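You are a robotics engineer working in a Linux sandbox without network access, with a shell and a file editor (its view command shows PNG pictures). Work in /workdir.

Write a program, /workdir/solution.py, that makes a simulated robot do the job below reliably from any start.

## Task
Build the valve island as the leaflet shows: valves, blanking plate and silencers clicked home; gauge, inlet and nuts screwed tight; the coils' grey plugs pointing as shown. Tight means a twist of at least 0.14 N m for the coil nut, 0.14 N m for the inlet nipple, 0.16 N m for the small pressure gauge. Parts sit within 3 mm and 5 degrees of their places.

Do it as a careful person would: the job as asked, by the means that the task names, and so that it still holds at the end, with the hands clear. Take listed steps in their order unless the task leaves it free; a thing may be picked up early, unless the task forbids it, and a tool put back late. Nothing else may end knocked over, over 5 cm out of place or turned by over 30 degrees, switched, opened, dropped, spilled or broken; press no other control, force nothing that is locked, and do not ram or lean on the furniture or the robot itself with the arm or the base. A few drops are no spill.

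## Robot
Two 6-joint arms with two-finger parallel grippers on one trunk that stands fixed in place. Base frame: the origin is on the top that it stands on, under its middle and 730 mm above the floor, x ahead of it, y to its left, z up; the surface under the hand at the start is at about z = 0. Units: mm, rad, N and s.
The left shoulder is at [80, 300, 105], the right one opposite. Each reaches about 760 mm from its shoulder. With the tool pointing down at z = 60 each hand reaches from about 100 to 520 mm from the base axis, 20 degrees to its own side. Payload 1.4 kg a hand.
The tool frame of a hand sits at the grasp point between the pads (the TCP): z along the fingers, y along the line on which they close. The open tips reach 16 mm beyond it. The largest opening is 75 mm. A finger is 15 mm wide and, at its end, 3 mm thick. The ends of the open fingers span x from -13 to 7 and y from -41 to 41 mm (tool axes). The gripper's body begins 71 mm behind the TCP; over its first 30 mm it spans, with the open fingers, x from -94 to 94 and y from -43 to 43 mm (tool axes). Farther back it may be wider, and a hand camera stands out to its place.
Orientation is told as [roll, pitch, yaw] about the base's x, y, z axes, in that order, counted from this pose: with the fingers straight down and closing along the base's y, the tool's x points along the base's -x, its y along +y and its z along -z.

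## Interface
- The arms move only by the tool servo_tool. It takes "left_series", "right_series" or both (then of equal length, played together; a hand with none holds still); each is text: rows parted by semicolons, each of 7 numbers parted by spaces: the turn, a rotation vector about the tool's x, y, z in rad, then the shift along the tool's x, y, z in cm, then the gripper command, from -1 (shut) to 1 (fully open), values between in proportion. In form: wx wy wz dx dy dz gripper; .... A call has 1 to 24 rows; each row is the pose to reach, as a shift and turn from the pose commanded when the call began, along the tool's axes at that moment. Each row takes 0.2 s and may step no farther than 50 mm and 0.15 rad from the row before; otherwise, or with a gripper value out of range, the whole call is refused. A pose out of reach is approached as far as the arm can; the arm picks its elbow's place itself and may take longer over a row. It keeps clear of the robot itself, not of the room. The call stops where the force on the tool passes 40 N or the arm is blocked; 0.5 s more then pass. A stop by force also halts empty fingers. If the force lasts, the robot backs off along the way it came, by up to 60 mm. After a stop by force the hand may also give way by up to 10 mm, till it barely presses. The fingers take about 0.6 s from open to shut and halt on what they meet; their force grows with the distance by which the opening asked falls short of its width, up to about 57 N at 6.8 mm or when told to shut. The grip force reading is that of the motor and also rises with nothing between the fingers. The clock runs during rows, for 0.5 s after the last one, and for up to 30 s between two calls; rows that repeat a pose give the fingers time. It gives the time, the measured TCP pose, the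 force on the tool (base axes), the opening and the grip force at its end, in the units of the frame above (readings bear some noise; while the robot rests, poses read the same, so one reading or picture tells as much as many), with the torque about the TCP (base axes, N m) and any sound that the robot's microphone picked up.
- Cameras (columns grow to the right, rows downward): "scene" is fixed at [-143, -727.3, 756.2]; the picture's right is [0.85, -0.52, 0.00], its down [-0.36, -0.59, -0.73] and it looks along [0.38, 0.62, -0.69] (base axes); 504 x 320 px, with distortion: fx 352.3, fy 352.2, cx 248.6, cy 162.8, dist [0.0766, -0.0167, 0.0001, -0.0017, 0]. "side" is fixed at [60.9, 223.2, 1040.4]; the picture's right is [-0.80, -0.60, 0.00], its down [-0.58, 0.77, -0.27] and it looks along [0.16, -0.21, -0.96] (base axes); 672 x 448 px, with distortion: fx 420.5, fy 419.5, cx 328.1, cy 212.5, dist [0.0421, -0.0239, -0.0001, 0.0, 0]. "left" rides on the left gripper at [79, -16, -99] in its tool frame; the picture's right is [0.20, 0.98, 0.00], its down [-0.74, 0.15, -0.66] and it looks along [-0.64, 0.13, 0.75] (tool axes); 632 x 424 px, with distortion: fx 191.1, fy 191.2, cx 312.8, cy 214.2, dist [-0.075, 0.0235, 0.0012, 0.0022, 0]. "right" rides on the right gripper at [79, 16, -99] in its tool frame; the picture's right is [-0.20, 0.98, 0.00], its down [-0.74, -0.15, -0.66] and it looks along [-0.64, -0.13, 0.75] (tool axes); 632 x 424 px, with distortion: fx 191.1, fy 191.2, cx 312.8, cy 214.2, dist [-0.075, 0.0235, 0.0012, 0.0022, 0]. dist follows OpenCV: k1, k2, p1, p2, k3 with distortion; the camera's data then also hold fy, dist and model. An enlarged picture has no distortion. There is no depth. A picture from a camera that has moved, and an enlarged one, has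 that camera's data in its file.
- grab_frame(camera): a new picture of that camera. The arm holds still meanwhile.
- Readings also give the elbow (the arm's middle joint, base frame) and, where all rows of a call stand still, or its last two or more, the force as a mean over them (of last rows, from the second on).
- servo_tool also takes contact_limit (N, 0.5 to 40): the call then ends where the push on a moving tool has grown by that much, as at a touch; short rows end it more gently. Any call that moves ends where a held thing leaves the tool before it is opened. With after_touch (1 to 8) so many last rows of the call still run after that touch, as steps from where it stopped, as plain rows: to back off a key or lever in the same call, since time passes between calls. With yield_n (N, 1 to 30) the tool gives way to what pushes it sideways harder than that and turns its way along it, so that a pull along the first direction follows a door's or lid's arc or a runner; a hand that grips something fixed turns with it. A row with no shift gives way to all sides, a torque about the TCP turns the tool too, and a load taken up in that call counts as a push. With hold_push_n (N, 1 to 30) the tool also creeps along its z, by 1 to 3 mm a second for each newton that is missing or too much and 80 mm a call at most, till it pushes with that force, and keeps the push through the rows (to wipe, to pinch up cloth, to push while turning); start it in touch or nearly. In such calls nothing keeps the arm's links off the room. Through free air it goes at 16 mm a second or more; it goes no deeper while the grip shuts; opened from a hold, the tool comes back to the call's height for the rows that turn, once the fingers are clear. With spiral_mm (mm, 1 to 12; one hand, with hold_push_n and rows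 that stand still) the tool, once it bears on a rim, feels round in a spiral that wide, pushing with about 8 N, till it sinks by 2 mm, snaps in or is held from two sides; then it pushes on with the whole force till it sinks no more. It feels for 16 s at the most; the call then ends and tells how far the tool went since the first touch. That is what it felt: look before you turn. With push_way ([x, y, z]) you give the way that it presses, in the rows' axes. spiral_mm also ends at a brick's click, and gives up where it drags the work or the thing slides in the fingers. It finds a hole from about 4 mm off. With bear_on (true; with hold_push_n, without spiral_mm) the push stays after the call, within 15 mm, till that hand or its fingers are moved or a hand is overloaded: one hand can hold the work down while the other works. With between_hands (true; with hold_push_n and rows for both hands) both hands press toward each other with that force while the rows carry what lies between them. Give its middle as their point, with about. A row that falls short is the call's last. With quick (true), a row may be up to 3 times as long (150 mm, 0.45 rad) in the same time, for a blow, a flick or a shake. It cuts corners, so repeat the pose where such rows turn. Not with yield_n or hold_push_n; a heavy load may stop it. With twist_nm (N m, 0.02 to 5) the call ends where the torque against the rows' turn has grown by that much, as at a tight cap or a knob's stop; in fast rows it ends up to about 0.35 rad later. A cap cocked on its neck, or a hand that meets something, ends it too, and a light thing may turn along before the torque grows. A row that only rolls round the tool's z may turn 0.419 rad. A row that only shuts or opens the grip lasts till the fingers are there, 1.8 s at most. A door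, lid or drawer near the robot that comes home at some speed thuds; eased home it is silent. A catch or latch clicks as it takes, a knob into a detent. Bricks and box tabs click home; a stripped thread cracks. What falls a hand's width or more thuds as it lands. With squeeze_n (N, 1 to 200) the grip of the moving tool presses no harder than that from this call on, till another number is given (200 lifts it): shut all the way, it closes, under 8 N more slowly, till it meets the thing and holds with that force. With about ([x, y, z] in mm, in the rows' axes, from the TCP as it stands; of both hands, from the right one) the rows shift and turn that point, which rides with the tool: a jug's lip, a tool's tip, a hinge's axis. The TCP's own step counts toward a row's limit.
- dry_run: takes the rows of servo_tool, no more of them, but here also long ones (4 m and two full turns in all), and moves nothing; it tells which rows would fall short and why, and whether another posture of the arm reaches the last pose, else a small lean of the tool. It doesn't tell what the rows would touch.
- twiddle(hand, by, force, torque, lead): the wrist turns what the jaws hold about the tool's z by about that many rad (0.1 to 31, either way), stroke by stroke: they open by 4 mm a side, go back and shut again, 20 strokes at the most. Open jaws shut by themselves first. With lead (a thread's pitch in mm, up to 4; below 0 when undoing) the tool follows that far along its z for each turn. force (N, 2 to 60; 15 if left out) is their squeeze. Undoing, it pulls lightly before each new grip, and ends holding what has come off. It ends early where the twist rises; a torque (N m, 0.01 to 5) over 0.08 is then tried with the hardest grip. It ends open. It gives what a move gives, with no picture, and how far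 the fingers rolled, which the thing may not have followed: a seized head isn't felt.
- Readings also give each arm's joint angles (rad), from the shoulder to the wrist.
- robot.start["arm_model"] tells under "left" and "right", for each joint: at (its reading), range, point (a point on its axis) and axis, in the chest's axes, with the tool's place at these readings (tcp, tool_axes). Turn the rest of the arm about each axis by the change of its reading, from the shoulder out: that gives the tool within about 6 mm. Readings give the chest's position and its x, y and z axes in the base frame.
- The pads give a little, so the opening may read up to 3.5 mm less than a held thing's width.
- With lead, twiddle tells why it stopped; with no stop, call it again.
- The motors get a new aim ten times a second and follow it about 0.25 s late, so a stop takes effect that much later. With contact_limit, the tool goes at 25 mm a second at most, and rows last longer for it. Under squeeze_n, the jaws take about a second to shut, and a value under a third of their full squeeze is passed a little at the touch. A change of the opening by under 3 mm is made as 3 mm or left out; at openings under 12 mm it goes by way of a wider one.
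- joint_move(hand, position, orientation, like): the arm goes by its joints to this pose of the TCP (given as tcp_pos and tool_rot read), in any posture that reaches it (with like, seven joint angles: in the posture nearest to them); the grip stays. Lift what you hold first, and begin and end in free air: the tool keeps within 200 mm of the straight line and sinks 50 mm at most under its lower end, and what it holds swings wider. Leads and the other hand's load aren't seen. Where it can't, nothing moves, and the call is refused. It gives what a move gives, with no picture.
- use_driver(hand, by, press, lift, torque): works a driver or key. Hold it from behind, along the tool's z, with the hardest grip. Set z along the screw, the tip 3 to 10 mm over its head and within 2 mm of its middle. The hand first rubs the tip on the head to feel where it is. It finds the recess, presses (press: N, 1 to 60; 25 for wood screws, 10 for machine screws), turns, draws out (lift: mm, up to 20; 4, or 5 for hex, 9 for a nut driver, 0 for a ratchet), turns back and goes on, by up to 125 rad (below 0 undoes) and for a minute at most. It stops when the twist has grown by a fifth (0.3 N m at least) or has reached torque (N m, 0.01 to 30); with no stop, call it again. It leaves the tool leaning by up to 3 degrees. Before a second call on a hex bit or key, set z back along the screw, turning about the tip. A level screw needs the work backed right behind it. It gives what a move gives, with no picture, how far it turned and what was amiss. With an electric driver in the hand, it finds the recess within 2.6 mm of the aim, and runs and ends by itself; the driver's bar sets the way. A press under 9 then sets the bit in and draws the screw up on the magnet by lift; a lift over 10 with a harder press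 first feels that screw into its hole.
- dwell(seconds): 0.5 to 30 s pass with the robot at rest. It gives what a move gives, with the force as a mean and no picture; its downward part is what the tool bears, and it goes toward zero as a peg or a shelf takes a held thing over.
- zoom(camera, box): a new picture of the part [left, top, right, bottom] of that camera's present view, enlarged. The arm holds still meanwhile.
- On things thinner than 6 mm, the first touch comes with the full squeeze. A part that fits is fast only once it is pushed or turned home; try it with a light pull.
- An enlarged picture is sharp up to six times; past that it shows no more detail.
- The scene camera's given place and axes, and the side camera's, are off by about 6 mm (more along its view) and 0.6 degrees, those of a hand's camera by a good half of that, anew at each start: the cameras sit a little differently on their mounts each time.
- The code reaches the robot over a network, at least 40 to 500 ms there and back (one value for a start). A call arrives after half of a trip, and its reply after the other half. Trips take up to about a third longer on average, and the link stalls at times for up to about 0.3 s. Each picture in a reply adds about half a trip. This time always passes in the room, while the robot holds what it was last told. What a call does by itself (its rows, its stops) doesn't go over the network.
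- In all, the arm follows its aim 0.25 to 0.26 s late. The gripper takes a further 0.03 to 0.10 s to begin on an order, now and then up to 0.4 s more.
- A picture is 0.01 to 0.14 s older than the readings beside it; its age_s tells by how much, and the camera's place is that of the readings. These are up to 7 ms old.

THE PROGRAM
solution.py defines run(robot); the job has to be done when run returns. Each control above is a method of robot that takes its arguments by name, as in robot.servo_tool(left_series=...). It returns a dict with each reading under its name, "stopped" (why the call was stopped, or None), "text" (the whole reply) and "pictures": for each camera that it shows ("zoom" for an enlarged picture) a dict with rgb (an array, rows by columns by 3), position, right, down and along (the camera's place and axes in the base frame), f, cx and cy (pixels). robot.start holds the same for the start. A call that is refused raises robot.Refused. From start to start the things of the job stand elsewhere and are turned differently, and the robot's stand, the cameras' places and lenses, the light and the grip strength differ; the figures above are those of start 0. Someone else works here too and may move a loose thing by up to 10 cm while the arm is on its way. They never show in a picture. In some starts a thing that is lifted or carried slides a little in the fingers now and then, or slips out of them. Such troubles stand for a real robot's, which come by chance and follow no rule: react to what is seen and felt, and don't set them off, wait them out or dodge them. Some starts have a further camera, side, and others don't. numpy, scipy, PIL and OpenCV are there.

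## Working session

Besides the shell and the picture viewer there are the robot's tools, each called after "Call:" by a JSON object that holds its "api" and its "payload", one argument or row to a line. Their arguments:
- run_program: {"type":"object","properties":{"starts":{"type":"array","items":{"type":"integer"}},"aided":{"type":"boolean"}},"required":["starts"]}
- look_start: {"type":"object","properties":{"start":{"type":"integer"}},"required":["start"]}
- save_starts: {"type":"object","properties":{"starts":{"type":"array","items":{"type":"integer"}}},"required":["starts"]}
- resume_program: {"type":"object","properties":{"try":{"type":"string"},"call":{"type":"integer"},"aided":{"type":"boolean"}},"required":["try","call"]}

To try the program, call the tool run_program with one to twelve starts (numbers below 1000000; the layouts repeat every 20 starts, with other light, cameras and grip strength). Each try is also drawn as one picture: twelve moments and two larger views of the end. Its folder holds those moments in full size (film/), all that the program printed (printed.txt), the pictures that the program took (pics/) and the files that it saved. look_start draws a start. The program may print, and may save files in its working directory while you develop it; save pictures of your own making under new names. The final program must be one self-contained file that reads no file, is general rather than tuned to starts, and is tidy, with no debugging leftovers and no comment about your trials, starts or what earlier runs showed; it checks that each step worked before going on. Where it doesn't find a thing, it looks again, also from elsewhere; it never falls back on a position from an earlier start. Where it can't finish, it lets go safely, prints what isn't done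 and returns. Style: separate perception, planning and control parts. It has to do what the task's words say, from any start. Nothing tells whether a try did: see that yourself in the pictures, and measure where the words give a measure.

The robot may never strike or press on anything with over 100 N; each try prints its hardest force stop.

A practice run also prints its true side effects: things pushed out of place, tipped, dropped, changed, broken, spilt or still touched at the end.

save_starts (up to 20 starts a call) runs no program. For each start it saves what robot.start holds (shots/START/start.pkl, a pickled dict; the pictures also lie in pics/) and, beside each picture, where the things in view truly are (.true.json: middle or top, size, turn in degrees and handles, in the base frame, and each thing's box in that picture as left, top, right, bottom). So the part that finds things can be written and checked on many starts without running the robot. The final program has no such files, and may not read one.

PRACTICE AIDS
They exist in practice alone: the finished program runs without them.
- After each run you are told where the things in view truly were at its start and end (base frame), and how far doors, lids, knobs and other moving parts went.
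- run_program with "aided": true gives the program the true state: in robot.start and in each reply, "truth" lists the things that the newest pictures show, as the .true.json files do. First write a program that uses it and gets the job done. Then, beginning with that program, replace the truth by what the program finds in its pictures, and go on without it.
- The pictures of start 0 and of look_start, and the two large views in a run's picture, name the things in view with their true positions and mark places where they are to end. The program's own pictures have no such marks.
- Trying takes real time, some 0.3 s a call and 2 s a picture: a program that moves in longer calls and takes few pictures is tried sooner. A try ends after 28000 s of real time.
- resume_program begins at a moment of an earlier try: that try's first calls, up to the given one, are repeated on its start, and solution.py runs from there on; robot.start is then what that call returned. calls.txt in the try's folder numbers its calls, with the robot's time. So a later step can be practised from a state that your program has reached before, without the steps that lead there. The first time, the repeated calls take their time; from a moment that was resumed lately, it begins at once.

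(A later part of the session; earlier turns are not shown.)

View /tmp/a.png

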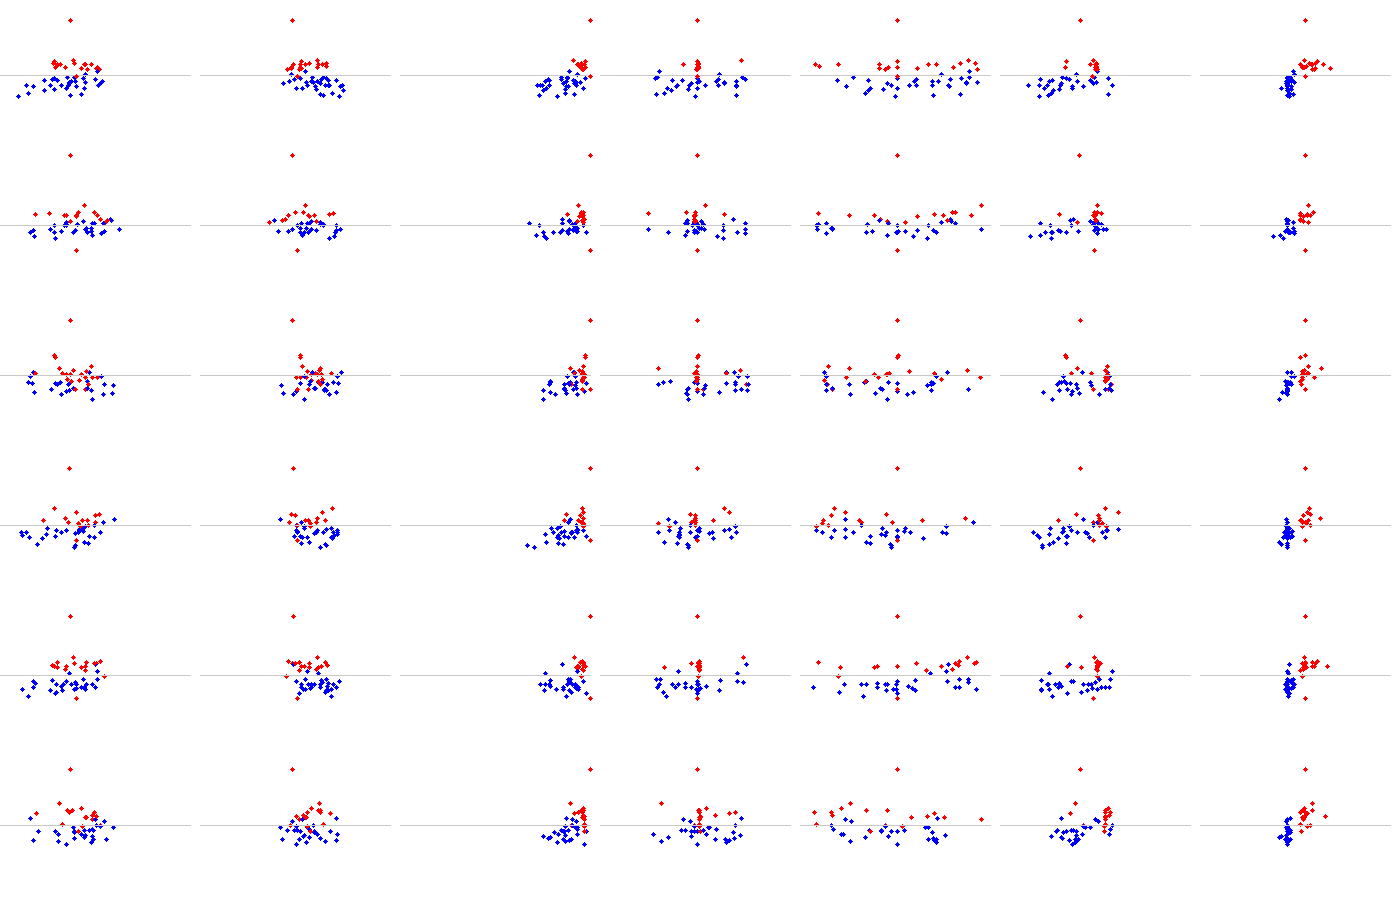

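```bash
cd /workdir && wc -l src/*.py
```

```text
    20 src/00_head.py
   153 src/10_geometry.py
   190 src/20_solids.py
   116 src/25_models.py
   111 src/27_kinds.py
   301 src/30_pictures.py
    87 src/35_calibration.py
   231 src/40_finding.py
   168 src/45_scene.py
   169 src/50_space.py
   276 src/55_grasps.py
    78 src/57_berth.py
   163 src/60_arm.py
   172 src/62_cell.py
   145 src/65_handling.py
   239 src/67_fitting.py
   118 src/70_job.py
  2737 total
```

```bash
cd /workdir && cat src/60_arm.py
```

```text
# ======================================================================================
# Control: one arm
# ======================================================================================

OPEN = 75.0
STIFFNESS = np.array([80, 80, 80, 10, 10, 10]) * 1e3   # of each joint, N mm / rad
FRICTION = np.array([4, 12, 8, 6, 6, 9]) * 1e-3        # by which each joint trails its aim


def camera_pose(data):
    left, _, right = np.linalg.svd(np.array([data["right"], data["down"], data["along"]]).T)
    return pose(left @ right, data["position"])


class Setback(Exception):
    """A step went wrong; the job takes it up again from how things stand."""


class Stuck(Exception):
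    """The job can't go on."""


class Lost(Setback):
    """A part, or the manifold, is not where it was thought to be."""

    def __init__(self, thing):
        super().__init__(f"the {thing.kind.name if thing.kind else 'manifold'} is not where it was")
        self.thing = thing


class Arm:
    """Joint values are as the motors read them; poses are true ones, as far as calibrated."""

    def __init__(self, robot, hand):
        self.robot, self.hand = robot, hand
        self.side = 1 if hand == "left" else -1
        self.base = self.foot = np.array([60.0, 300.0 * self.side, 0.0])
        self.note(robot.start)
        self.start_rates = jacobian(self.base, self.joints)[:3]
        self.aim, self.opening = self.joints.copy(), OPEN
        self.lens = robot.start["pictures"][hand]
        self.given_mount = inverse(forward(self.base, self.joints)) @ camera_pose(self.lens)
        self.mount, self.errors = self.given_mount, np.zeros(6)
        self.gains = white_balance([self.lens["rgb"]])
        self.parking, self.heard = folded(0.2 * self.side), ""

    def note(self, reply):
        def reading(name):
            return np.array(reply[f"{self.hand}_{name}"], float)
        rotation = Rotation.from_euler("xyz", reading("tool_rot")).as_matrix()
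        self.joints = backward(self.base, pose(rotation, reading("tcp_pos")) @ TOOL_DOWN)
        self.gap, self.force, self.moment = float(reading("finger_gap")), reading("contact_force"), reading("moment")
        self.reply = reply
        return reply

    @property
    def tool(self):
        return self.tool_at(self.joints)

    def tool_at(self, joints):
        return forward(self.foot, joints + self.errors)

    def joints_for(self, tools):
        return backward(self.foot, tools) - self.errors

    def play(self, rows, **options):
        """Sends joint aims, one for each fifth of a second."""
        rows = np.clip(rows, JOINT_LOW, JOINT_HIGH)
        for first in range(0, len(rows), 24):
            part = rows[first:first + 24]
            steps = between(forward(self.foot, self.aim), forward(self.foot, part))
            grip = np.full(len(part), self.opening / OPEN * 2 - 1)
            text = "; ".join(" ".join(f"{number:.5f}" for number in row)
                             for row in np.c_[steps[:, 3:], steps[:, :3] / 10, grip])
            try:
                reply = self.note(self.robot.servo_tool(**{f"{self.hand}_series": text}, **options))
            except self.robot.Refused as refusal:
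                raise Setback(f"a move was refused: {refusal}") from refusal
            self.heard += reply["text"]
            if "out of reach" in reply["text"]:
                reply["stopped"] = "out of reach"
            if reply["stopped"]:
                self.take_up()
                break
            self.aim = part[-1].copy()
        return reply

    def take_up(self):
        """Makes the pose that the arm has reached its aim."""
        reply = self.reply
        self.aim = self.joints.copy()
        with suppress(self.robot.Refused):
            self.note(self.robot.joint_move(
                hand=self.hand, position=list(reply[f"{self.hand}_tcp_pos"]),
                orientation=list(reply[f"{self.hand}_tool_rot"])))

    def follow(self, path, pace=35.0, hold=1, **options):
        """Goes along a dense path of joints at `pace` mm a row, easing in and out."""
        path = np.vstack([self.aim, path])
        if not np.isfinite(path).all():
            raise Setback("a pose is out of reach")
        tools = forward(self.foot, path)
        steps = between(tools[:-1], tools[1:])
        cost = np.maximum(norm(steps[:, :3]) / pace, norm(steps[:, 3:]) / min(0.135, pace / 120))
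        marks = np.r_[0, np.cumsum(cost + 1e-9)]
        count = int(np.ceil(marks[-1] + 1.5))
        speeds = np.minimum(1, np.minimum(np.arange(1, count + 1) / 2, np.arange(count, 0, -1) / 3))
        rows = np.array([np.interp(speeds.cumsum() / speeds.sum() * marks[-1], marks, column)
                         for column in path.T]).T
        return self.play(np.vstack([rows] + [rows[-1]] * hold), **options)

    def swing(self, joints, **options):
        return self.follow(np.linspace(self.aim, joints, 30), **options)

    def lead_for(self, joints, force=(0, 0, 0), torque=(0, 0, 0), point=None):
        """How far the aim has to lead these joints for a force at a point, and a torque (N mm)."""
        lever = np.zeros(3) if point is None else point - self.tool_at(joints)[:3, 3]
        load = np.r_[force, np.cross(lever, force) + torque]
        return jacobian(self.foot, joints + self.errors).T @ load / STIFFNESS

    def trace(self, tools, pace=12.0, lead=0.0, **options):
        """Goes through tool poses from where the arm is, with each joint led by its friction."""
        path = np.vstack([self.joints, self.joints_for(tools)])
        reached = np.isfinite(path).all(1)
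        if not reached[1:].any():
            raise Setback("a pose is out of reach")
        path, lead = path[reached], np.broadcast_to(lead, (len(tools), 6))[reached[1:]]
        recent = path[1:] - path[np.maximum(np.arange(1, len(path)) - 4, 0)]
        return self.follow(path[1:] + FRICTION * np.tanh(recent / 0.0015) + lead, pace, **options)

    def glide(self, tool, pace=12.0, **options):
        start = self.tool
        return self.trace(start @ as_pose(np.linspace(0, 1, 13)[1:, None] * between(start, tool)), pace, **options)

    def rise(self, height):
        return self.glide(moved(self.tool, height * Z))

    def relax(self):
        """Takes the aim back to where the arm is, so that it presses on nothing."""
        return self.swing(self.joints.copy(), pace=10.0)

    def set_opening(self, opening, **options):
        self.opening = float(np.clip(opening, 0, OPEN))
        return self.play([self.aim] * 2, **options)

    def shoot(self, point=None, span=60.0, box=None):
        """A picture of `span` mm to each side of a point, or of a box of the camera's view."""
        camera = self.tool @ self.mount
        width, height = self.lens["rgb"].shape[1::-1]
        if box is None:
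            local = carry(inverse(camera), point)
            slope = local[:2] / max(local[2], 20)
            bend = 1 + np.polyval([self.lens["dist"][1], self.lens["dist"][0], 0], min(slope @ slope, 2))
            middle = slope * bend * self.lens["f"] + [self.lens["cx"], self.lens["cy"]]
            half = np.clip(span * self.lens["f"] * norm(local) / max(local[2], 20) ** 2, 36, 200)
            half = np.array([1.5, 1]) * 2 * round(half / 2)
            middle = np.rint(middle).clip(half, [width, height] - half)
            box = (*(middle - half), *(middle + half))
        data = self.robot.zoom(camera=self.hand, box=[int(edge) for edge in box])["pictures"]["zoom"]
        picture = Picture(data, camera, self.gains)
        picture.arm, picture.joints, picture.data = self, self.joints.copy(), data
        picture.in_front = [(hand_in_view(round(self.gap, 1)), inverse(self.mount))]
        return picture
```

```bash
cd /workdir && cat src/65_handling.py
```

```text
# ======================================================================================
# Control: sliding the manifold; picking parts up and setting them down
# ======================================================================================

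SLIDING_FORCE, SLIDING_TORQUE, SLIDING_LIFT = 5.0, 350.0, 8.0


class Handler:
    def __init__(self, cell):
        self.cell, self.scene = cell, cell.scene

    def slide_manifold(self, slide):
        arm, manifold, relief = slide.arm, self.scene.manifold, self.cell.relief(slide.arm)
        arm.set_opening(OPEN)
        self.cell.go(arm, hover_over(arm, manifold.place @ slide.grasp, relief, LIFT, 10), relief)
        fit = self.scene.fit_island(arm.shoot(manifold.centre, 80))
        if fit.share > 0.6 and MANIFOLD.apart(fit.place, manifold.place) < 10:
            tools = fit.place @ inverse(slide.path[0]) @ slide.path @ slide.grasp
            arm.glide(moved(tools[0], 0.8 * LIFT * Z))
            arm.glide(tools[0])
            arm.set_opening(0, squeeze_n=200)
            if arm.gap > 0.9 * MANIFOLD_WIDTH:
                self.drag(arm, tools)
            self.scene.move_manifold(levelled(arm.tool @ inverse(slide.grasp)))
            self.release(arm, OPEN)
        self.cell.find_manifold_again(arm)

    @staticmethod
    def drag(arm, tools):
        """Goes through the poses in a few stages, each led against the table's friction."""
        effort = 1.0
        for stage in np.array_split(tools[1:], 3) + [tools[-1:]]:
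            way = stage[-1][:3, 3] - arm.tool[:3, 3]
            angle = yaw_of(stage[-1] @ inverse(arm.tool))
            size = max(np.hypot(norm(way), 75 * angle), 3)
            lead = arm.lead_for(arm.joints_for(stage[-1]), effort * SLIDING_FORCE * way / size + SLIDING_LIFT * Z,
                                effort * SLIDING_TORQUE * 75 * angle / size * Z)
            if arm.trace(stage, 8.0, lead)["stopped"]:
                return
            short = (stage[-1][:3, 3] - arm.tool[:3, 3]) @ way + 75 ** 2 * angle * yaw_of(stage[-1] @ inverse(arm.tool))
            effort = np.clip(effort + short / size / 20, 0.3, 2.5)

    def hover(self, move, place, least=LIFT):
        """Goes to over the grasp of the part at that pose, with the part or to take it."""
        arm, relief = move.arm, self.cell.relief(move.arm)
        if move.part.state != "held":
            arm.set_opening(opening_for(move.width, move.play))
        self.cell.go(arm, hover_over(arm, place @ move.grasp, relief, least, 9, move.load), relief, move.load)

    def approach(self, move):
        """Opens the hand over the part; returns the part's pose as this hand sees it."""
        arm, part, planned = move.arm, move.part, move.part.place
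        self.hover(move, planned)
        picture = arm.shoot(part.centre, 1.3 * part.shape.radius + 12)
        fit = self.scene.refit(part, [picture], 0.02 + 0.04 * part.surprises)
        if not certain(fit):
            raise Lost(part)
        self.scene.lay(part, fit.place)
        apart, tool = part.shape.apart(planned, part.place), part.shape.nearest(part.place, planned) @ move.grasp
        if apart > 14 or apart > 6 and np.isinf(
                strain(arm, tool[None], np.array([move.width]), self.cell.relief(arm, [part]), play=move.play)[0]):
            part.surprises += 1
            raise Setback(f"the {part.kind.name} lies otherwise than thought")
        return part.shape.nearest(levelled_part(part.kind, fit.place), planned)

    def close_on(self, move, place):
        """Goes down along the pads and shuts the fingers on the part at that pose."""
        arm, tool = move.arm, place @ move.grasp
        arm.glide(moved(tool, min(LIFT, arm.tool[2, 3] - tool[2, 3] - 3) * way_out(tool)))
        arm.glide(tool)
        arm.set_opening(0, squeeze_n=200)
        if not -4 < arm.gap - move.width < 3.5:
            self.release(arm, opening_for(max(move.width, arm.gap), move.play))
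            raise Lost(move.part)
        move.part.state, move.part.surprises = "held", 0

    def pick(self, move):
        arm, move.origin = move.arm, self.approach(move)
        self.close_on(move, move.origin)
        lifted = moved(move.origin @ move.grasp, LIFT * Z)
        arm.glide(lifted)
        if move.holds and arm.tool[2, 3] < lifted[2, 3] - LIFT / 2:
            self.scene.lay(move.part, move.origin)
            self.release(arm, opening_for(move.width, move.play))
            raise Setback(f"the {move.part.kind.name} doesn't come up")

    def see_held(self, move, picture):
        """Measures how the part sits in the hand."""
        arm, part = move.arm, move.part
        part.place = arm.tool @ inverse(move.grasp)
        if not move.holds:
            raise Lost(part)
        fit = fit_held(part, arm.tool, picture, self.scene.around(part.centre, 100))
        if fit.share > 0.45:
            part.place, move.grasp = fit.place, inverse(fit.place) @ arm.tool

    def set_down(self, move):
        arm, part = move.arm, move.part
        self.hover(move, move.goal, 15)
        centre = carry(arm.tool @ inverse(move.grasp), part.shape.centre)
        self.see_held(move, arm.shoot(centre, 1.3 * part.shape.radius + 5))
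        tool = move.goal @ move.grasp
        arm.glide(moved(tool, 12 * Z))
        for depth in (4, 8, 12):
            arm.glide(moved(tool, -depth * Z), 5.0)
            if arm.tool[2, 3] > tool[2, 3] - depth + 1.5:
                break
        arm.glide(moved(tool, (arm.tool[2, 3] - tool[2, 3]) * Z), 5.0)
        self.scene.lay(part, move.rest)
        self.release(arm, opening_for(move.width, 2), opening_for(move.width, 2), opening_for(move.width, 5.5))

    @staticmethod
    def release(arm, *openings):
        """Opens, in steps where a part may have to settle between the fingers, and rises."""
        arm.relax()
        for opening in openings:
            arm.set_opening(opening)
        arm.rise(LIFT)

    def let_go(self, arm):
        """Lowers whatever the hand holds until it bears on something, and opens."""
        while arm.gap > 4 and arm.tool[2, 3] > TIP + 10:
            goal = moved(arm.tool, -10 * Z)
            arm.glide(goal, 5.0)
            if arm.tool[2, 3] > goal[2, 3] + 4:
                break
        self.release(arm, opening_for(arm.gap, 5))

    def recover(self, move, setback):
        """Puts a held part back where it came from, and looks for what is not where it was."""
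        arm, part = move.arm, move.part
        lost = setback.thing if isinstance(setback, Lost) else None
        if part.state == "held":
            part.place = arm.tool @ inverse(move.grasp)
            arm.relax()
            arm.rise(max(LIFT, move.seat.travel + 10 if move.seat else 0))
        if lost is self.scene.manifold:
            self.cell.find_manifold_again(arm, move.load)
        if part.state == "held" and move.holds:
            move.goal = move.rest = move.origin
            self.set_down(move)
        elif part.state == "held" or lost is part:
            self.scene.parts.remove(part)
            arm.set_opening(OPEN)
            self.cell.search([part.centre])
```

```bash
cd /workdir && cat src/62_cell.py src/70_job.py
```

```text
# ======================================================================================
# Control: both arms in the scene; looking round
# ======================================================================================

NEAR_BOX, WIDE_BOX = (130, 0, 490, 240), (66, 0, 566, 332)


class Cell:
    def __init__(self, robot):
        self.arms = [Arm(robot, "left"), Arm(robot, "right")]
        self.scene = Scene(self.arms)

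    def other(self, arm):
        return self.arms[arm is self.arms[0]]

    def relief(self, arm, without=(), added=()):
        idle = self.other(arm)
        parked = (PARKED_ARM, on_table(*idle.foot[:2], idle.parking[0]))
        return Relief([*self.scene.obstacles(without), *added, parked])

    def reliefs(self, without=(), added=()):
        return {arm: self.relief(arm, without, added) for arm in self.arms}

    def park(self, arm):
        if norm(arm.aim - arm.parking) > 0.05:
            self.travel(arm, arm.parking, self.relief(arm))

    def go(self, arm, joints, relief, load=None):
        self.park(self.other(arm))
        self.travel(arm, joints, relief, load)

    def travel(self, arm, joints, relief, load=None):
        path = None if joints is None else plan_path(arm, joints, relief, load)
        if path is None:
            raise Setback("there is no free way")
        stopped = arm.follow(path, hold=2)["stopped"]
        if stopped:
            raise Setback(f"the {arm.hand} arm was stopped: {stopped}")

    def photograph(self, arm, postures, targets, span):
        """Yields a picture of each target, from its posture."""
        relief = self.relief(arm)
        for index in tour(np.reshape(postures, (-1, 6)), arm.aim):
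            with suppress(Setback):
                self.go(arm, postures[index], relief)
                yield arm.shoot(targets[index], span)

    def first_look(self, arm, aside):
        """Finds the camera on the hand; then pictures of the middle of the table and of the room."""
        def lookout(heading, out, height, lean, box):
            place = on_table(*arm.foot[:2], -arm.side * heading) @ shift(out, 0, height)
            arm.swing(arm.joints_for(place @ turn(Y, -lean) @ TOOL_DOWN), hold=2)
            return arm.shoot(box=box)

        arm.swing(folded(-0.2 * arm.side), hold=2)
        fingers = []
        for opening in (20, OPEN):
            arm.set_opening(opening)
            fingers.insert(0, (arm.shoot(carry(arm.tool, [0, 0, -8]), 42), arm.gap))
        arm.mount = find_mount(fingers, arm.given_mount)
        pictures = [lookout(0.95 - aside, 215, 200, aside, NEAR_BOX), lookout(0.7, 250, 230, 0.35 + aside, WIDE_BOX),
                    lookout(aside, 230, 230, 0.2, WIDE_BOX)]
        arm.swing(arm.parking)
        arm.gains = white_balance([arm.lens["rgb"], *(picture.rgb for picture in pictures)])
        for picture in pictures:
            picture.gains = arm.gains
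        return pictures

    def find_room(self):
        """Finds the manifold and the furniture, roughly; returns the calibration begun with that."""
        scene = self.scene
        for arm in self.arms:
            arm.swing(arm.parking)
        for aside in (0.0, 0.15, -0.1):
            pictures = [self.first_look(arm, aside) for arm in self.arms]
            fits = [find_manifold(own[0]) for own in pictures]
            best = max(fits, key=lambda fit: fit.share)
            if best.share < 0.55:
                continue
            scene.manifold, calibration = Thing(MANIFOLD, levelled(best.place)), Calibration(self.arms)
            for own, fit in zip(pictures, fits):
                if fit is best or (fit.share > 0.65 and MANIFOLD.apart(fit.place, best.place) < 90):
                    calibration.add(own[0], scene.manifold, fit)
            calibration.solve()
            if self.find_furniture([picture for own in pictures for picture in own[1:]]):
                return calibration, [picture for own in pictures for picture in own[1:]]
        raise Setback("the manifold and the boards are not in sight")

    def find_furniture(self, pictures):
        scene = self.scene
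        for picture in pictures:
            picture.camera = picture.arm.tool_at(picture.joints) @ picture.arm.mount
        boards = [find_board(arm.side, [picture for picture in pictures if picture.arm is arm])
                  for arm in self.arms]
        if all(boards):
            scene.boards, scene.table = boards, find_table(boards, pictures)
            scene.leaflet = find_leaflet(pictures) or scene.leaflet
        return all(boards)

    def calibrate(self, arm, calibration):
        """Looks at the manifold from postures that differ as much as can be."""
        manifold, relief, postures, targets = self.scene.manifold, self.relief(arm), [], []
        for x, distance in grid_of([-60, 60], [200, 270]).reshape(-1, 2):
            target = carry(manifold.place, [x, 0, TOP])
            found, _ = viewpoints(arm, target, distance, relief, (0.2, 0.5, 0.8))
            postures, targets = [*postures, *found], targets + [target] * len(found)
        chosen = spread_out(np.array(postures) * [2, 2, 2, 1.5, 1.5, 1], 10)
        for picture in self.photograph(arm, np.array(postures)[chosen], np.array(targets)[chosen], 90):
            fit = find_manifold(picture, manifold.place)
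            if fit.share > 0.6:
                calibration.add(picture, manifold, fit)
                calibration.solve()

    def survey(self, arm, targets, views=2):
        """Wide pictures of places on the table, each from unlike sides."""
        relief, postures, aims = self.relief(arm), [], []
        for target in targets:
            found, sights = viewpoints(arm, target, 270, relief, (0.25, 0.5, 0.75))
            for bearing in RANDOM.random() * np.pi + circle_steps(views) if len(found) else ():
                wanted = unit(Z + 0.55 * turn(Z, bearing)[:3, 0])
                postures.append(found[(norm(sights - wanted) + 0.05 * np.abs(found[:, 5])).argmin()])
                aims.append(target)
        return list(self.photograph(arm, postures, aims, 125))

    def survey_all(self):
        x, y, _ = np.mean([board.place[:3, 3] for board in self.scene.boards], 0)
        return [picture for arm in self.arms for picture in self.survey(
            arm, grid_of(x + np.array([-85, 95]), y + arm.side * np.array([100, 240, 380, 500]), [10]).reshape(-1, 3))]

    def views_of(self, arm, point, distance, span, load=None):
        """Yields pictures of a point: from near where the arm is, then from elsewhere."""
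        relief = self.relief(arm)
        postures, _ = viewpoints(arm, point, distance, relief, load=load)
        for index in spread_out(postures, 3, norm(postures - arm.aim).argmin()) if len(postures) else ():
            self.go(arm, postures[index], relief, load)
            yield arm.shoot(point, span)

    def find_manifold_again(self, arm, load=None):
        scene = self.scene
        for picture in self.views_of(arm, scene.manifold.centre, 240, 140, load):
            for near in (scene.manifold.place, None):
                fit = find_manifold(picture, near, scene.island)
                if fit.share > 0.6:
                    return scene.move_manifold(levelled(fit.place))
        raise Setback("the manifold is not in sight")

    def search(self, spots=()):
        """Looks for missing parts round these spots, then everywhere."""
        for spot in spots:
            arm = min(self.arms, key=lambda arm: norm(arm.foot - spot))
            self.scene.update(self.survey(arm, [spot * [1, 1, 0] + 10 * Z], 5))
            if not self.scene.missing():
                return
        self.scene.update(self.survey_all())

    def explore(self):
        """Calibrates both arms and finds everything on the table."""
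        scene = self.scene
        calibration, wide = self.find_room()
        for arm in self.arms:
            self.calibrate(arm, calibration)
        self.find_furniture(wide)
        pictures = self.survey_all()
        for picture, board in product(pictures + wide, scene.boards):
            fit = fit_edges(board.shape, board.place, [picture], (5, 3, 1.5, 0.8), information(8, 0.03))
            if fit.length > 400 and fit.share > 0.55:
                calibration.add(picture, board, fit)
        calibration.solve()
        for picture in pictures:
            picture.camera = picture.arm.tool_at(picture.joints) @ picture.arm.mount
        scene.update(pictures)
        scene.unexplored = []
# ======================================================================================
# The job
# ======================================================================================

class Job:
    def __init__(self, cell):
        self.cell, self.scene, self.handler = cell, cell.scene, Handler(cell)

    def perform(self, move):
        """Carries one move out; after a setback, brings what is known up to date. Tells if it went well."""
        try:
            self.handler.pick(move)
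            if move.seat:
                Fitter(self.handler, move).fit()
            else:
                self.handler.set_down(move)
            return True
        except Setback as setback:
            self.recover(move, setback)
            return False
        finally:
            self.scene.move_manifold(levelled(self.scene.manifold.place))

    def recover(self, move, setback):
        for _ in range(4):
            print(f"{move.part.kind.name}: {setback}")
            try:
                return self.handler.recover(move, setback)
            except Setback as further:
                setback = further
        if move.part.state == "held":
            raise Stuck(f"the {move.part.kind.name} can't be put back")

    def berth_manifold(self):
        """Slides the manifold to where both arms work well on it, and clears its way for that."""
        unmovable, slides = set(), 0
        for tries in range(12):
            slide = slides < 3 and plan_slide(self.scene, self.cell.reliefs, unmovable)
            if not slide:
                return
            if slide.blockers:
                move = plan_removal(self.scene, slide.blockers[0], self.cell.reliefs, tries / 4, slide.swept)
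                if move:
                    self.perform(move)
                else:
                    unmovable.add(slide.blockers[0])
            else:
                slides += 1
                with suppress(Setback):
                    self.handler.slide_manifold(slide)

    def fill(self, seat):
        """Moves a part until it is home in the seat."""
        scene, setbacks = self.scene, 0
        for _ in range(24):
            if not scene.loose(seat.kind):
                self.cell.search()
            move = scene.loose(seat.kind) and plan_move(scene, seat, self.cell.reliefs, 0.1 + setbacks)
            if move:
                setbacks += not self.perform(move)
            else:
                setbacks += 3
                self.cell.search([part.centre for part in scene.loose(seat.kind)])
                self.berth_manifold()
            if seat not in scene.empty_seats():
                return
            if setbacks > 16:
                break
        raise Stuck(f"the {seat.kind.name} can't be fitted")

    def check_over(self, part, fast):
        """Looks at a fitted part and takes it home again if need be; tells if that was needed."""
        move = plan_hold(self.scene, part, self.cell.reliefs)
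        if not move:
            raise Stuck(f"the {part.kind.name} can't be checked")
        self.handler.hover(move, part.place)
        return Fitter(self.handler, move, fast).make_sure()

    def straighten_coils(self):
        """Turns back each coil that its nut has dragged round, and tightens that nut again."""
        coils, nuts = ([self.scene.occupant(seat) for seat in SEATS if seat.kind is kind]
                       for kind in (COIL_KIND, NUT_KIND))
        for coil, nut in zip(coils, nuts):
            for _ in range(2):
                if not self.check_over(coil, fast=True):
                    break
                self.check_over(nut, fast=False)

    def build(self):
        self.cell.explore()
        for _ in range(2):
            if self.scene.missing():
                self.cell.search()
        self.berth_manifold()
        for seat in self.scene.empty_seats():
            self.fill(seat)
        self.straighten_coils()

    def stand_clear(self):
        for arm in self.cell.arms:
            if arm.opening == 0:
                with suppress(Setback):
                    self.handler.let_go(arm)
        for arm in self.cell.arms:
            with suppress(Setback):
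                self.cell.park(arm)


def run(robot):
    job = Job(Cell(robot))
    try:
        job.build()
        print("The valve island is built.")
    except (Setback, Stuck, robot.Refused) as trouble:
        left = ", ".join(seat.kind.name for seat in job.scene.empty_seats())
        print(f"Not done: {trouble}. Still to be fitted: {left or 'nothing else'}.")
    finally:
        job.stand_clear()
```

```bash
cd /workdir && cat src/67_fitting.py
```

```text
# ======================================================================================
# Control: fitting a held part to its seat
# ======================================================================================

RUN_UP = 18.0                                            # the stroke begins this far over the mouth
RUN_IN = np.array([10, 10, 10, 12, 12, 12]) * 1e-3       # and this much farther back in each joint
MOUTH = 1.3                                              # a part this far below its first touch is in
ROLL, PITCH, SCREW_PLAY = 2.6, 1.0, 4.0
SNUG, PAD_FRICTION = 0.22, 0.4                           # N m at which a thread is down
TIGHTER = 2.4                                            # covers the joints' friction in the reading


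def squeeze_for(torque, width):
    return float(1000 * torque / (PAD_FRICTION * width))


class Fitter:
    """Takes one held part home."""

    def __init__(self, handler, move, fast=False):
        self.handler, self.cell, self.scene = handler, handler.cell, handler.scene
        self.move, self.arm, self.part, self.seat = move, move.arm, move.part, move.seat
        self.way, self.aside = inverse(self.frame) @ move.goal, np.zeros(2)
        self.relief, self.width = None, move.width
        self.fast = fast                  # it has snapped in, got tight, or gone down

    @property
    def frame(self):
        return self.scene.manifold.place @ self.seat.centred

    @property
    def standing(self):
        """The part's pose in its seat's frame, with look-alike turns taken out."""
        return inverse(self.frame) @ self.arm.tool @ inverse(self.move.grasp) @ inverse(self.way)

    def tool_for(self, height, aside=(0, 0)):
        return self.frame @ shift(*aside, height) @ self.way @ self.move.grasp

    def sight(self):
        """Measures part and manifold in one picture; returns the part's shift from its seat."""
        picture = self.arm.shoot(carry(self.frame, [0, 0, 8 + self.standing[2, 3] / 2]), 50)
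        self.handler.see_held(self.move, picture)
        self.sight_manifold(picture)
        return self.standing[:3, 3]

    def sight_manifold(self, picture):
        fit = self.scene.fit_island(picture)
        if fit.share < 0.5:
            raise Lost(self.scene.manifold)
        self.scene.move_manifold(fit.place)

    def stroke(self, aside):
        """Comes down onto the seat with every joint under way, so that the stroke repeats."""
        arm, travel = self.arm, self.seat.travel
        heights = np.r_[np.linspace(travel + RUN_UP, travel + 1.5, 12), travel - np.arange(1, 9)]
        path = arm.joints_for(np.array([self.tool_for(height, aside) for height in heights]))
        reached = joint_margin(path) > 0
        if not reached[9:].all():
            raise Setback("the seat is out of reach")
        path[:9][~reached[:9]] = path[reached.argmax()]
        path += np.sign(path[0] - path[11]) * RUN_IN * np.clip(1 - np.arange(len(path)) / 11, 0, 1)[:, None]
        if self.standing[2, 3] < travel + 5:
            arm.rise(0.6 * RUN_UP)
        arm.glide(arm.tool_at(path[0]))
        arm.trace(arm.tool_at(path[1:]), 4.0)

    def feel_round(self):
        arm = self.arm
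        arm.relax()
        arm.play([arm.aim] * 2, hold_push_n=6, spiral_mm=3, push_way=[float(part) for part in -arm.tool[2, :3]])
        arm.take_up()

    def enter(self):
        """Strokes, each corrected by where the last one landed, till the part is in the mouth."""
        def inside():
            depth = self.seat.travel - MOUTH - height
            return depth > 0 and norm(off) < 2 + depth

        self.sight()
        for strokes in range(8):
            before = self.scene.manifold.place.copy()
            self.stroke(self.aside)
            if not self.move.holds:
                return
            *off, height = self.sight()
            if inside():
                return
            self.aside -= np.array(off) * min(0.9, (3 if strokes else 6) / norm(off))
            if norm(off) < 3 and strokes:
                self.feel_round()
                *off, height = self.sight()
                if inside():
                    return
            self.scene.move_manifold(before)
        raise Setback(f"the {self.part.kind.name} doesn't enter")

    def push(self, force):
        arm = self.arm
        goal = arm.joints_for(self.tool_for(self.standing[2, 3] - 1))
        lead = arm.lead_for(goal, -force * self.frame[:3, 2], point=carry(self.frame, [0, 0, 20]))
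        arm.swing(goal + lead, pace=6.0, hold=2)

    def click_in(self):
        self.arm.heard = ""
        for force in (8, 15, 21, 26, 29, 31):
            self.push(force)
            if "click" in self.arm.heard or "snap" in self.arm.heard:
                return True
            self.sight()
        return False

    def slide_on(self):
        for _ in range(6):
            self.arm.glide(self.tool_for(max(self.standing[2, 3] - 16, -3), self.aside), 5.0)
            if self.sight()[2] < 3.2:
                return True
        return False

    def roll_range(self, tool):
        """How far back and on the open hand can roll about the part's axis from this pose."""
        rolls = np.arange(-ROLL, ROLL + 0.01, 0.1)
        joints, middle = self.arm.joints_for(tool @ turn(Z, rolls)), len(rolls) // 2
        fine = joint_margin(joints) > 0.03
        ends, rest = room_for(self.arm, joints[fine], opening_for(self.width, SCREW_PLAY), self.relief)
        fine[fine] = (ends > 1) & (rest > 3)
        fine &= np.abs(joints[:, 5] - joints[middle, 5] - rolls) < 2
        return -0.1 * fine[:middle][::-1].cumprod().sum(), 0.1 * fine[middle + 1:].cumprod().sum()

    def regrip(self, height, width, torque, room):
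        """Opens, rolls back for a stroke of `room` rad, and shuts so as to slip at the torque."""
        arm = self.arm
        self.width = width
        arm.relax()
        arm.set_opening(opening_for(width, SCREW_PLAY))
        tool = self.frame @ on_table(0, 0, yaw_of(inverse(self.frame) @ arm.tool @ TOOL_DOWN), height) @ TOOL_DOWN
        back, on = self.roll_range(tool)
        back = min(max(back, on - room), 0)
        share = np.linspace(0, 1, 30)[1:]
        arm.trace(tool @ turn(Z, back * share) @ shift(0, 0, -5 * np.sin(np.pi * share) ** 0.5), 20.0)
        arm.set_opening(0, squeeze_n=squeeze_for(torque, width))
        if not self.move.holds:
            raise Lost(self.part)
        held = inverse(self.frame) @ tool @ turn(Z, back)
        with suppress(Lost):
            self.sight_manifold(arm.shoot(carry(self.frame, [0, 0, 0]), 60))
        return self.frame @ held

    def twist(self, tool, angle, press=0.0):
        """Turns about the seat's axis; returns the tool's new pose."""
        arm = self.arm
        tools = self.frame @ turn(Z, -np.linspace(0, angle, 30)[1:]) @ inverse(self.frame) @ tool
        arm.trace(tools, 20.0, np.array([arm.lead_for(joints, -press * Z) for joints in arm.joints_for(tools)]), hold=2)
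        return tools[-1]

    def run_down(self):
        """Long strokes with a grip that slips once the part is down."""
        height, turned = self.standing[2, 3], 0.0
        tool, lowest = self.tool_for(height), max((self.way @ self.move.grasp)[2, 3], self.seat.wrench[0])
        self.arm.set_opening(0, squeeze_n=squeeze_for(SNUG, self.move.width))
        for _ in range(60):
            angle = self.roll_range(tool)[1]
            if angle > 0.15:
                self.twist(tool, angle, 2.0 * (turned < 2 * np.pi))
                turned += angle
            if self.arm.moment[2] > 0.6 * SNUG or turned > 2 * np.pi * (height + 2) / PITCH:
                break
            tool = self.regrip(lowest + max(height - PITCH * turned / (2 * np.pi), 0), self.move.width, SNUG, ROLL)

    def tighten(self):
        """Short turns with an ever firmer grip, till the twist is well over what counts as tight."""
        wanted, most = TIGHTER * self.seat.torque, 0.0
        for firmness in np.minimum(0.9 + 0.3 * np.arange(8), 2):
            tool = self.regrip(*self.seat.wrench, firmness * wanted, 1.2)
            for _ in range(int(min(self.roll_range(tool)[1], 1.2) / 0.1)):
                tool = self.twist(tool, 0.1)
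                most = max(most, self.arm.moment[2])
                if most > wanted:
                    return True
        return most > 0.7 * wanted

    def screw_in(self):
        self.relief = self.cell.relief(self.arm)
        self.run_down()
        return self.tighten()

    def make_fast(self):
        """Takes the part from the mouth of its seat home, and lets go."""
        part, action = self.part, {"screw": self.screw_in, "click": self.click_in, "slide": self.slide_on}
        try:
            self.fast |= self.move.holds and action[self.seat.way]()
        except Setback as setback:
            print(f"{part.kind.name}: {setback}")
        part.place, part.state, part.seat = self.frame @ self.way, "fitted", self.seat
        self.handler.release(self.arm, opening_for(self.width, SEAT_PLAY))
        self.width = self.move.width

    def pictures(self):
        yield self.arm.shoot(self.part.centre, 50)
        yield from self.cell.views_of(self.arm, self.part.centre, 150, 50)

    def inspect(self):
        """The part's pose in its seat's frame, as the first picture that shows it there tells."""
        for picture in self.pictures():
            try:
                self.sight_manifold(picture)
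            except Lost:
                self.cell.find_manifold_again(self.arm)
                continue
            fit = self.scene.fit_seated(self.part, picture)
            if fit.share > 0.55 and fit.share + fit.colour / 2 > 0.5:
                return inverse(self.frame) @ self.part.shape.nearest(fit.place, self.frame @ self.way)
        raise Lost(self.part)

    def is_home(self, place):
        turned = self.seat.way == "slide" and abs(yaw_of(place)) > 0.05
        return self.fast and place[2, 3] < (5 if self.seat.way == "click" else 2.5) and not turned

    def fit(self):
        self.handler.hover(self.move, self.move.goal, self.seat.travel + 12)
        self.enter()
        self.make_fast()
        self.make_sure()

    def make_sure(self):
        """Takes hold of the part again while it isn't seen to be home; tells if that was needed."""
        for retakes in range(3):
            if self.is_home(self.inspect()):
                return retakes > 0
            self.handler.hover(self.move, self.part.place)
            place = self.inspect()
            if self.is_home(place):
                return retakes > 0
            self.handler.close_on(self.move, self.frame @ place)
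            if not self.fast and place[2, 3] > self.seat.travel - MOUTH:
                self.enter()
            self.make_fast()
        if not (self.fast and self.inspect()[2, 3] < 4):
            raise Stuck(f"the {self.part.kind.name} doesn't go home")
        return True
```

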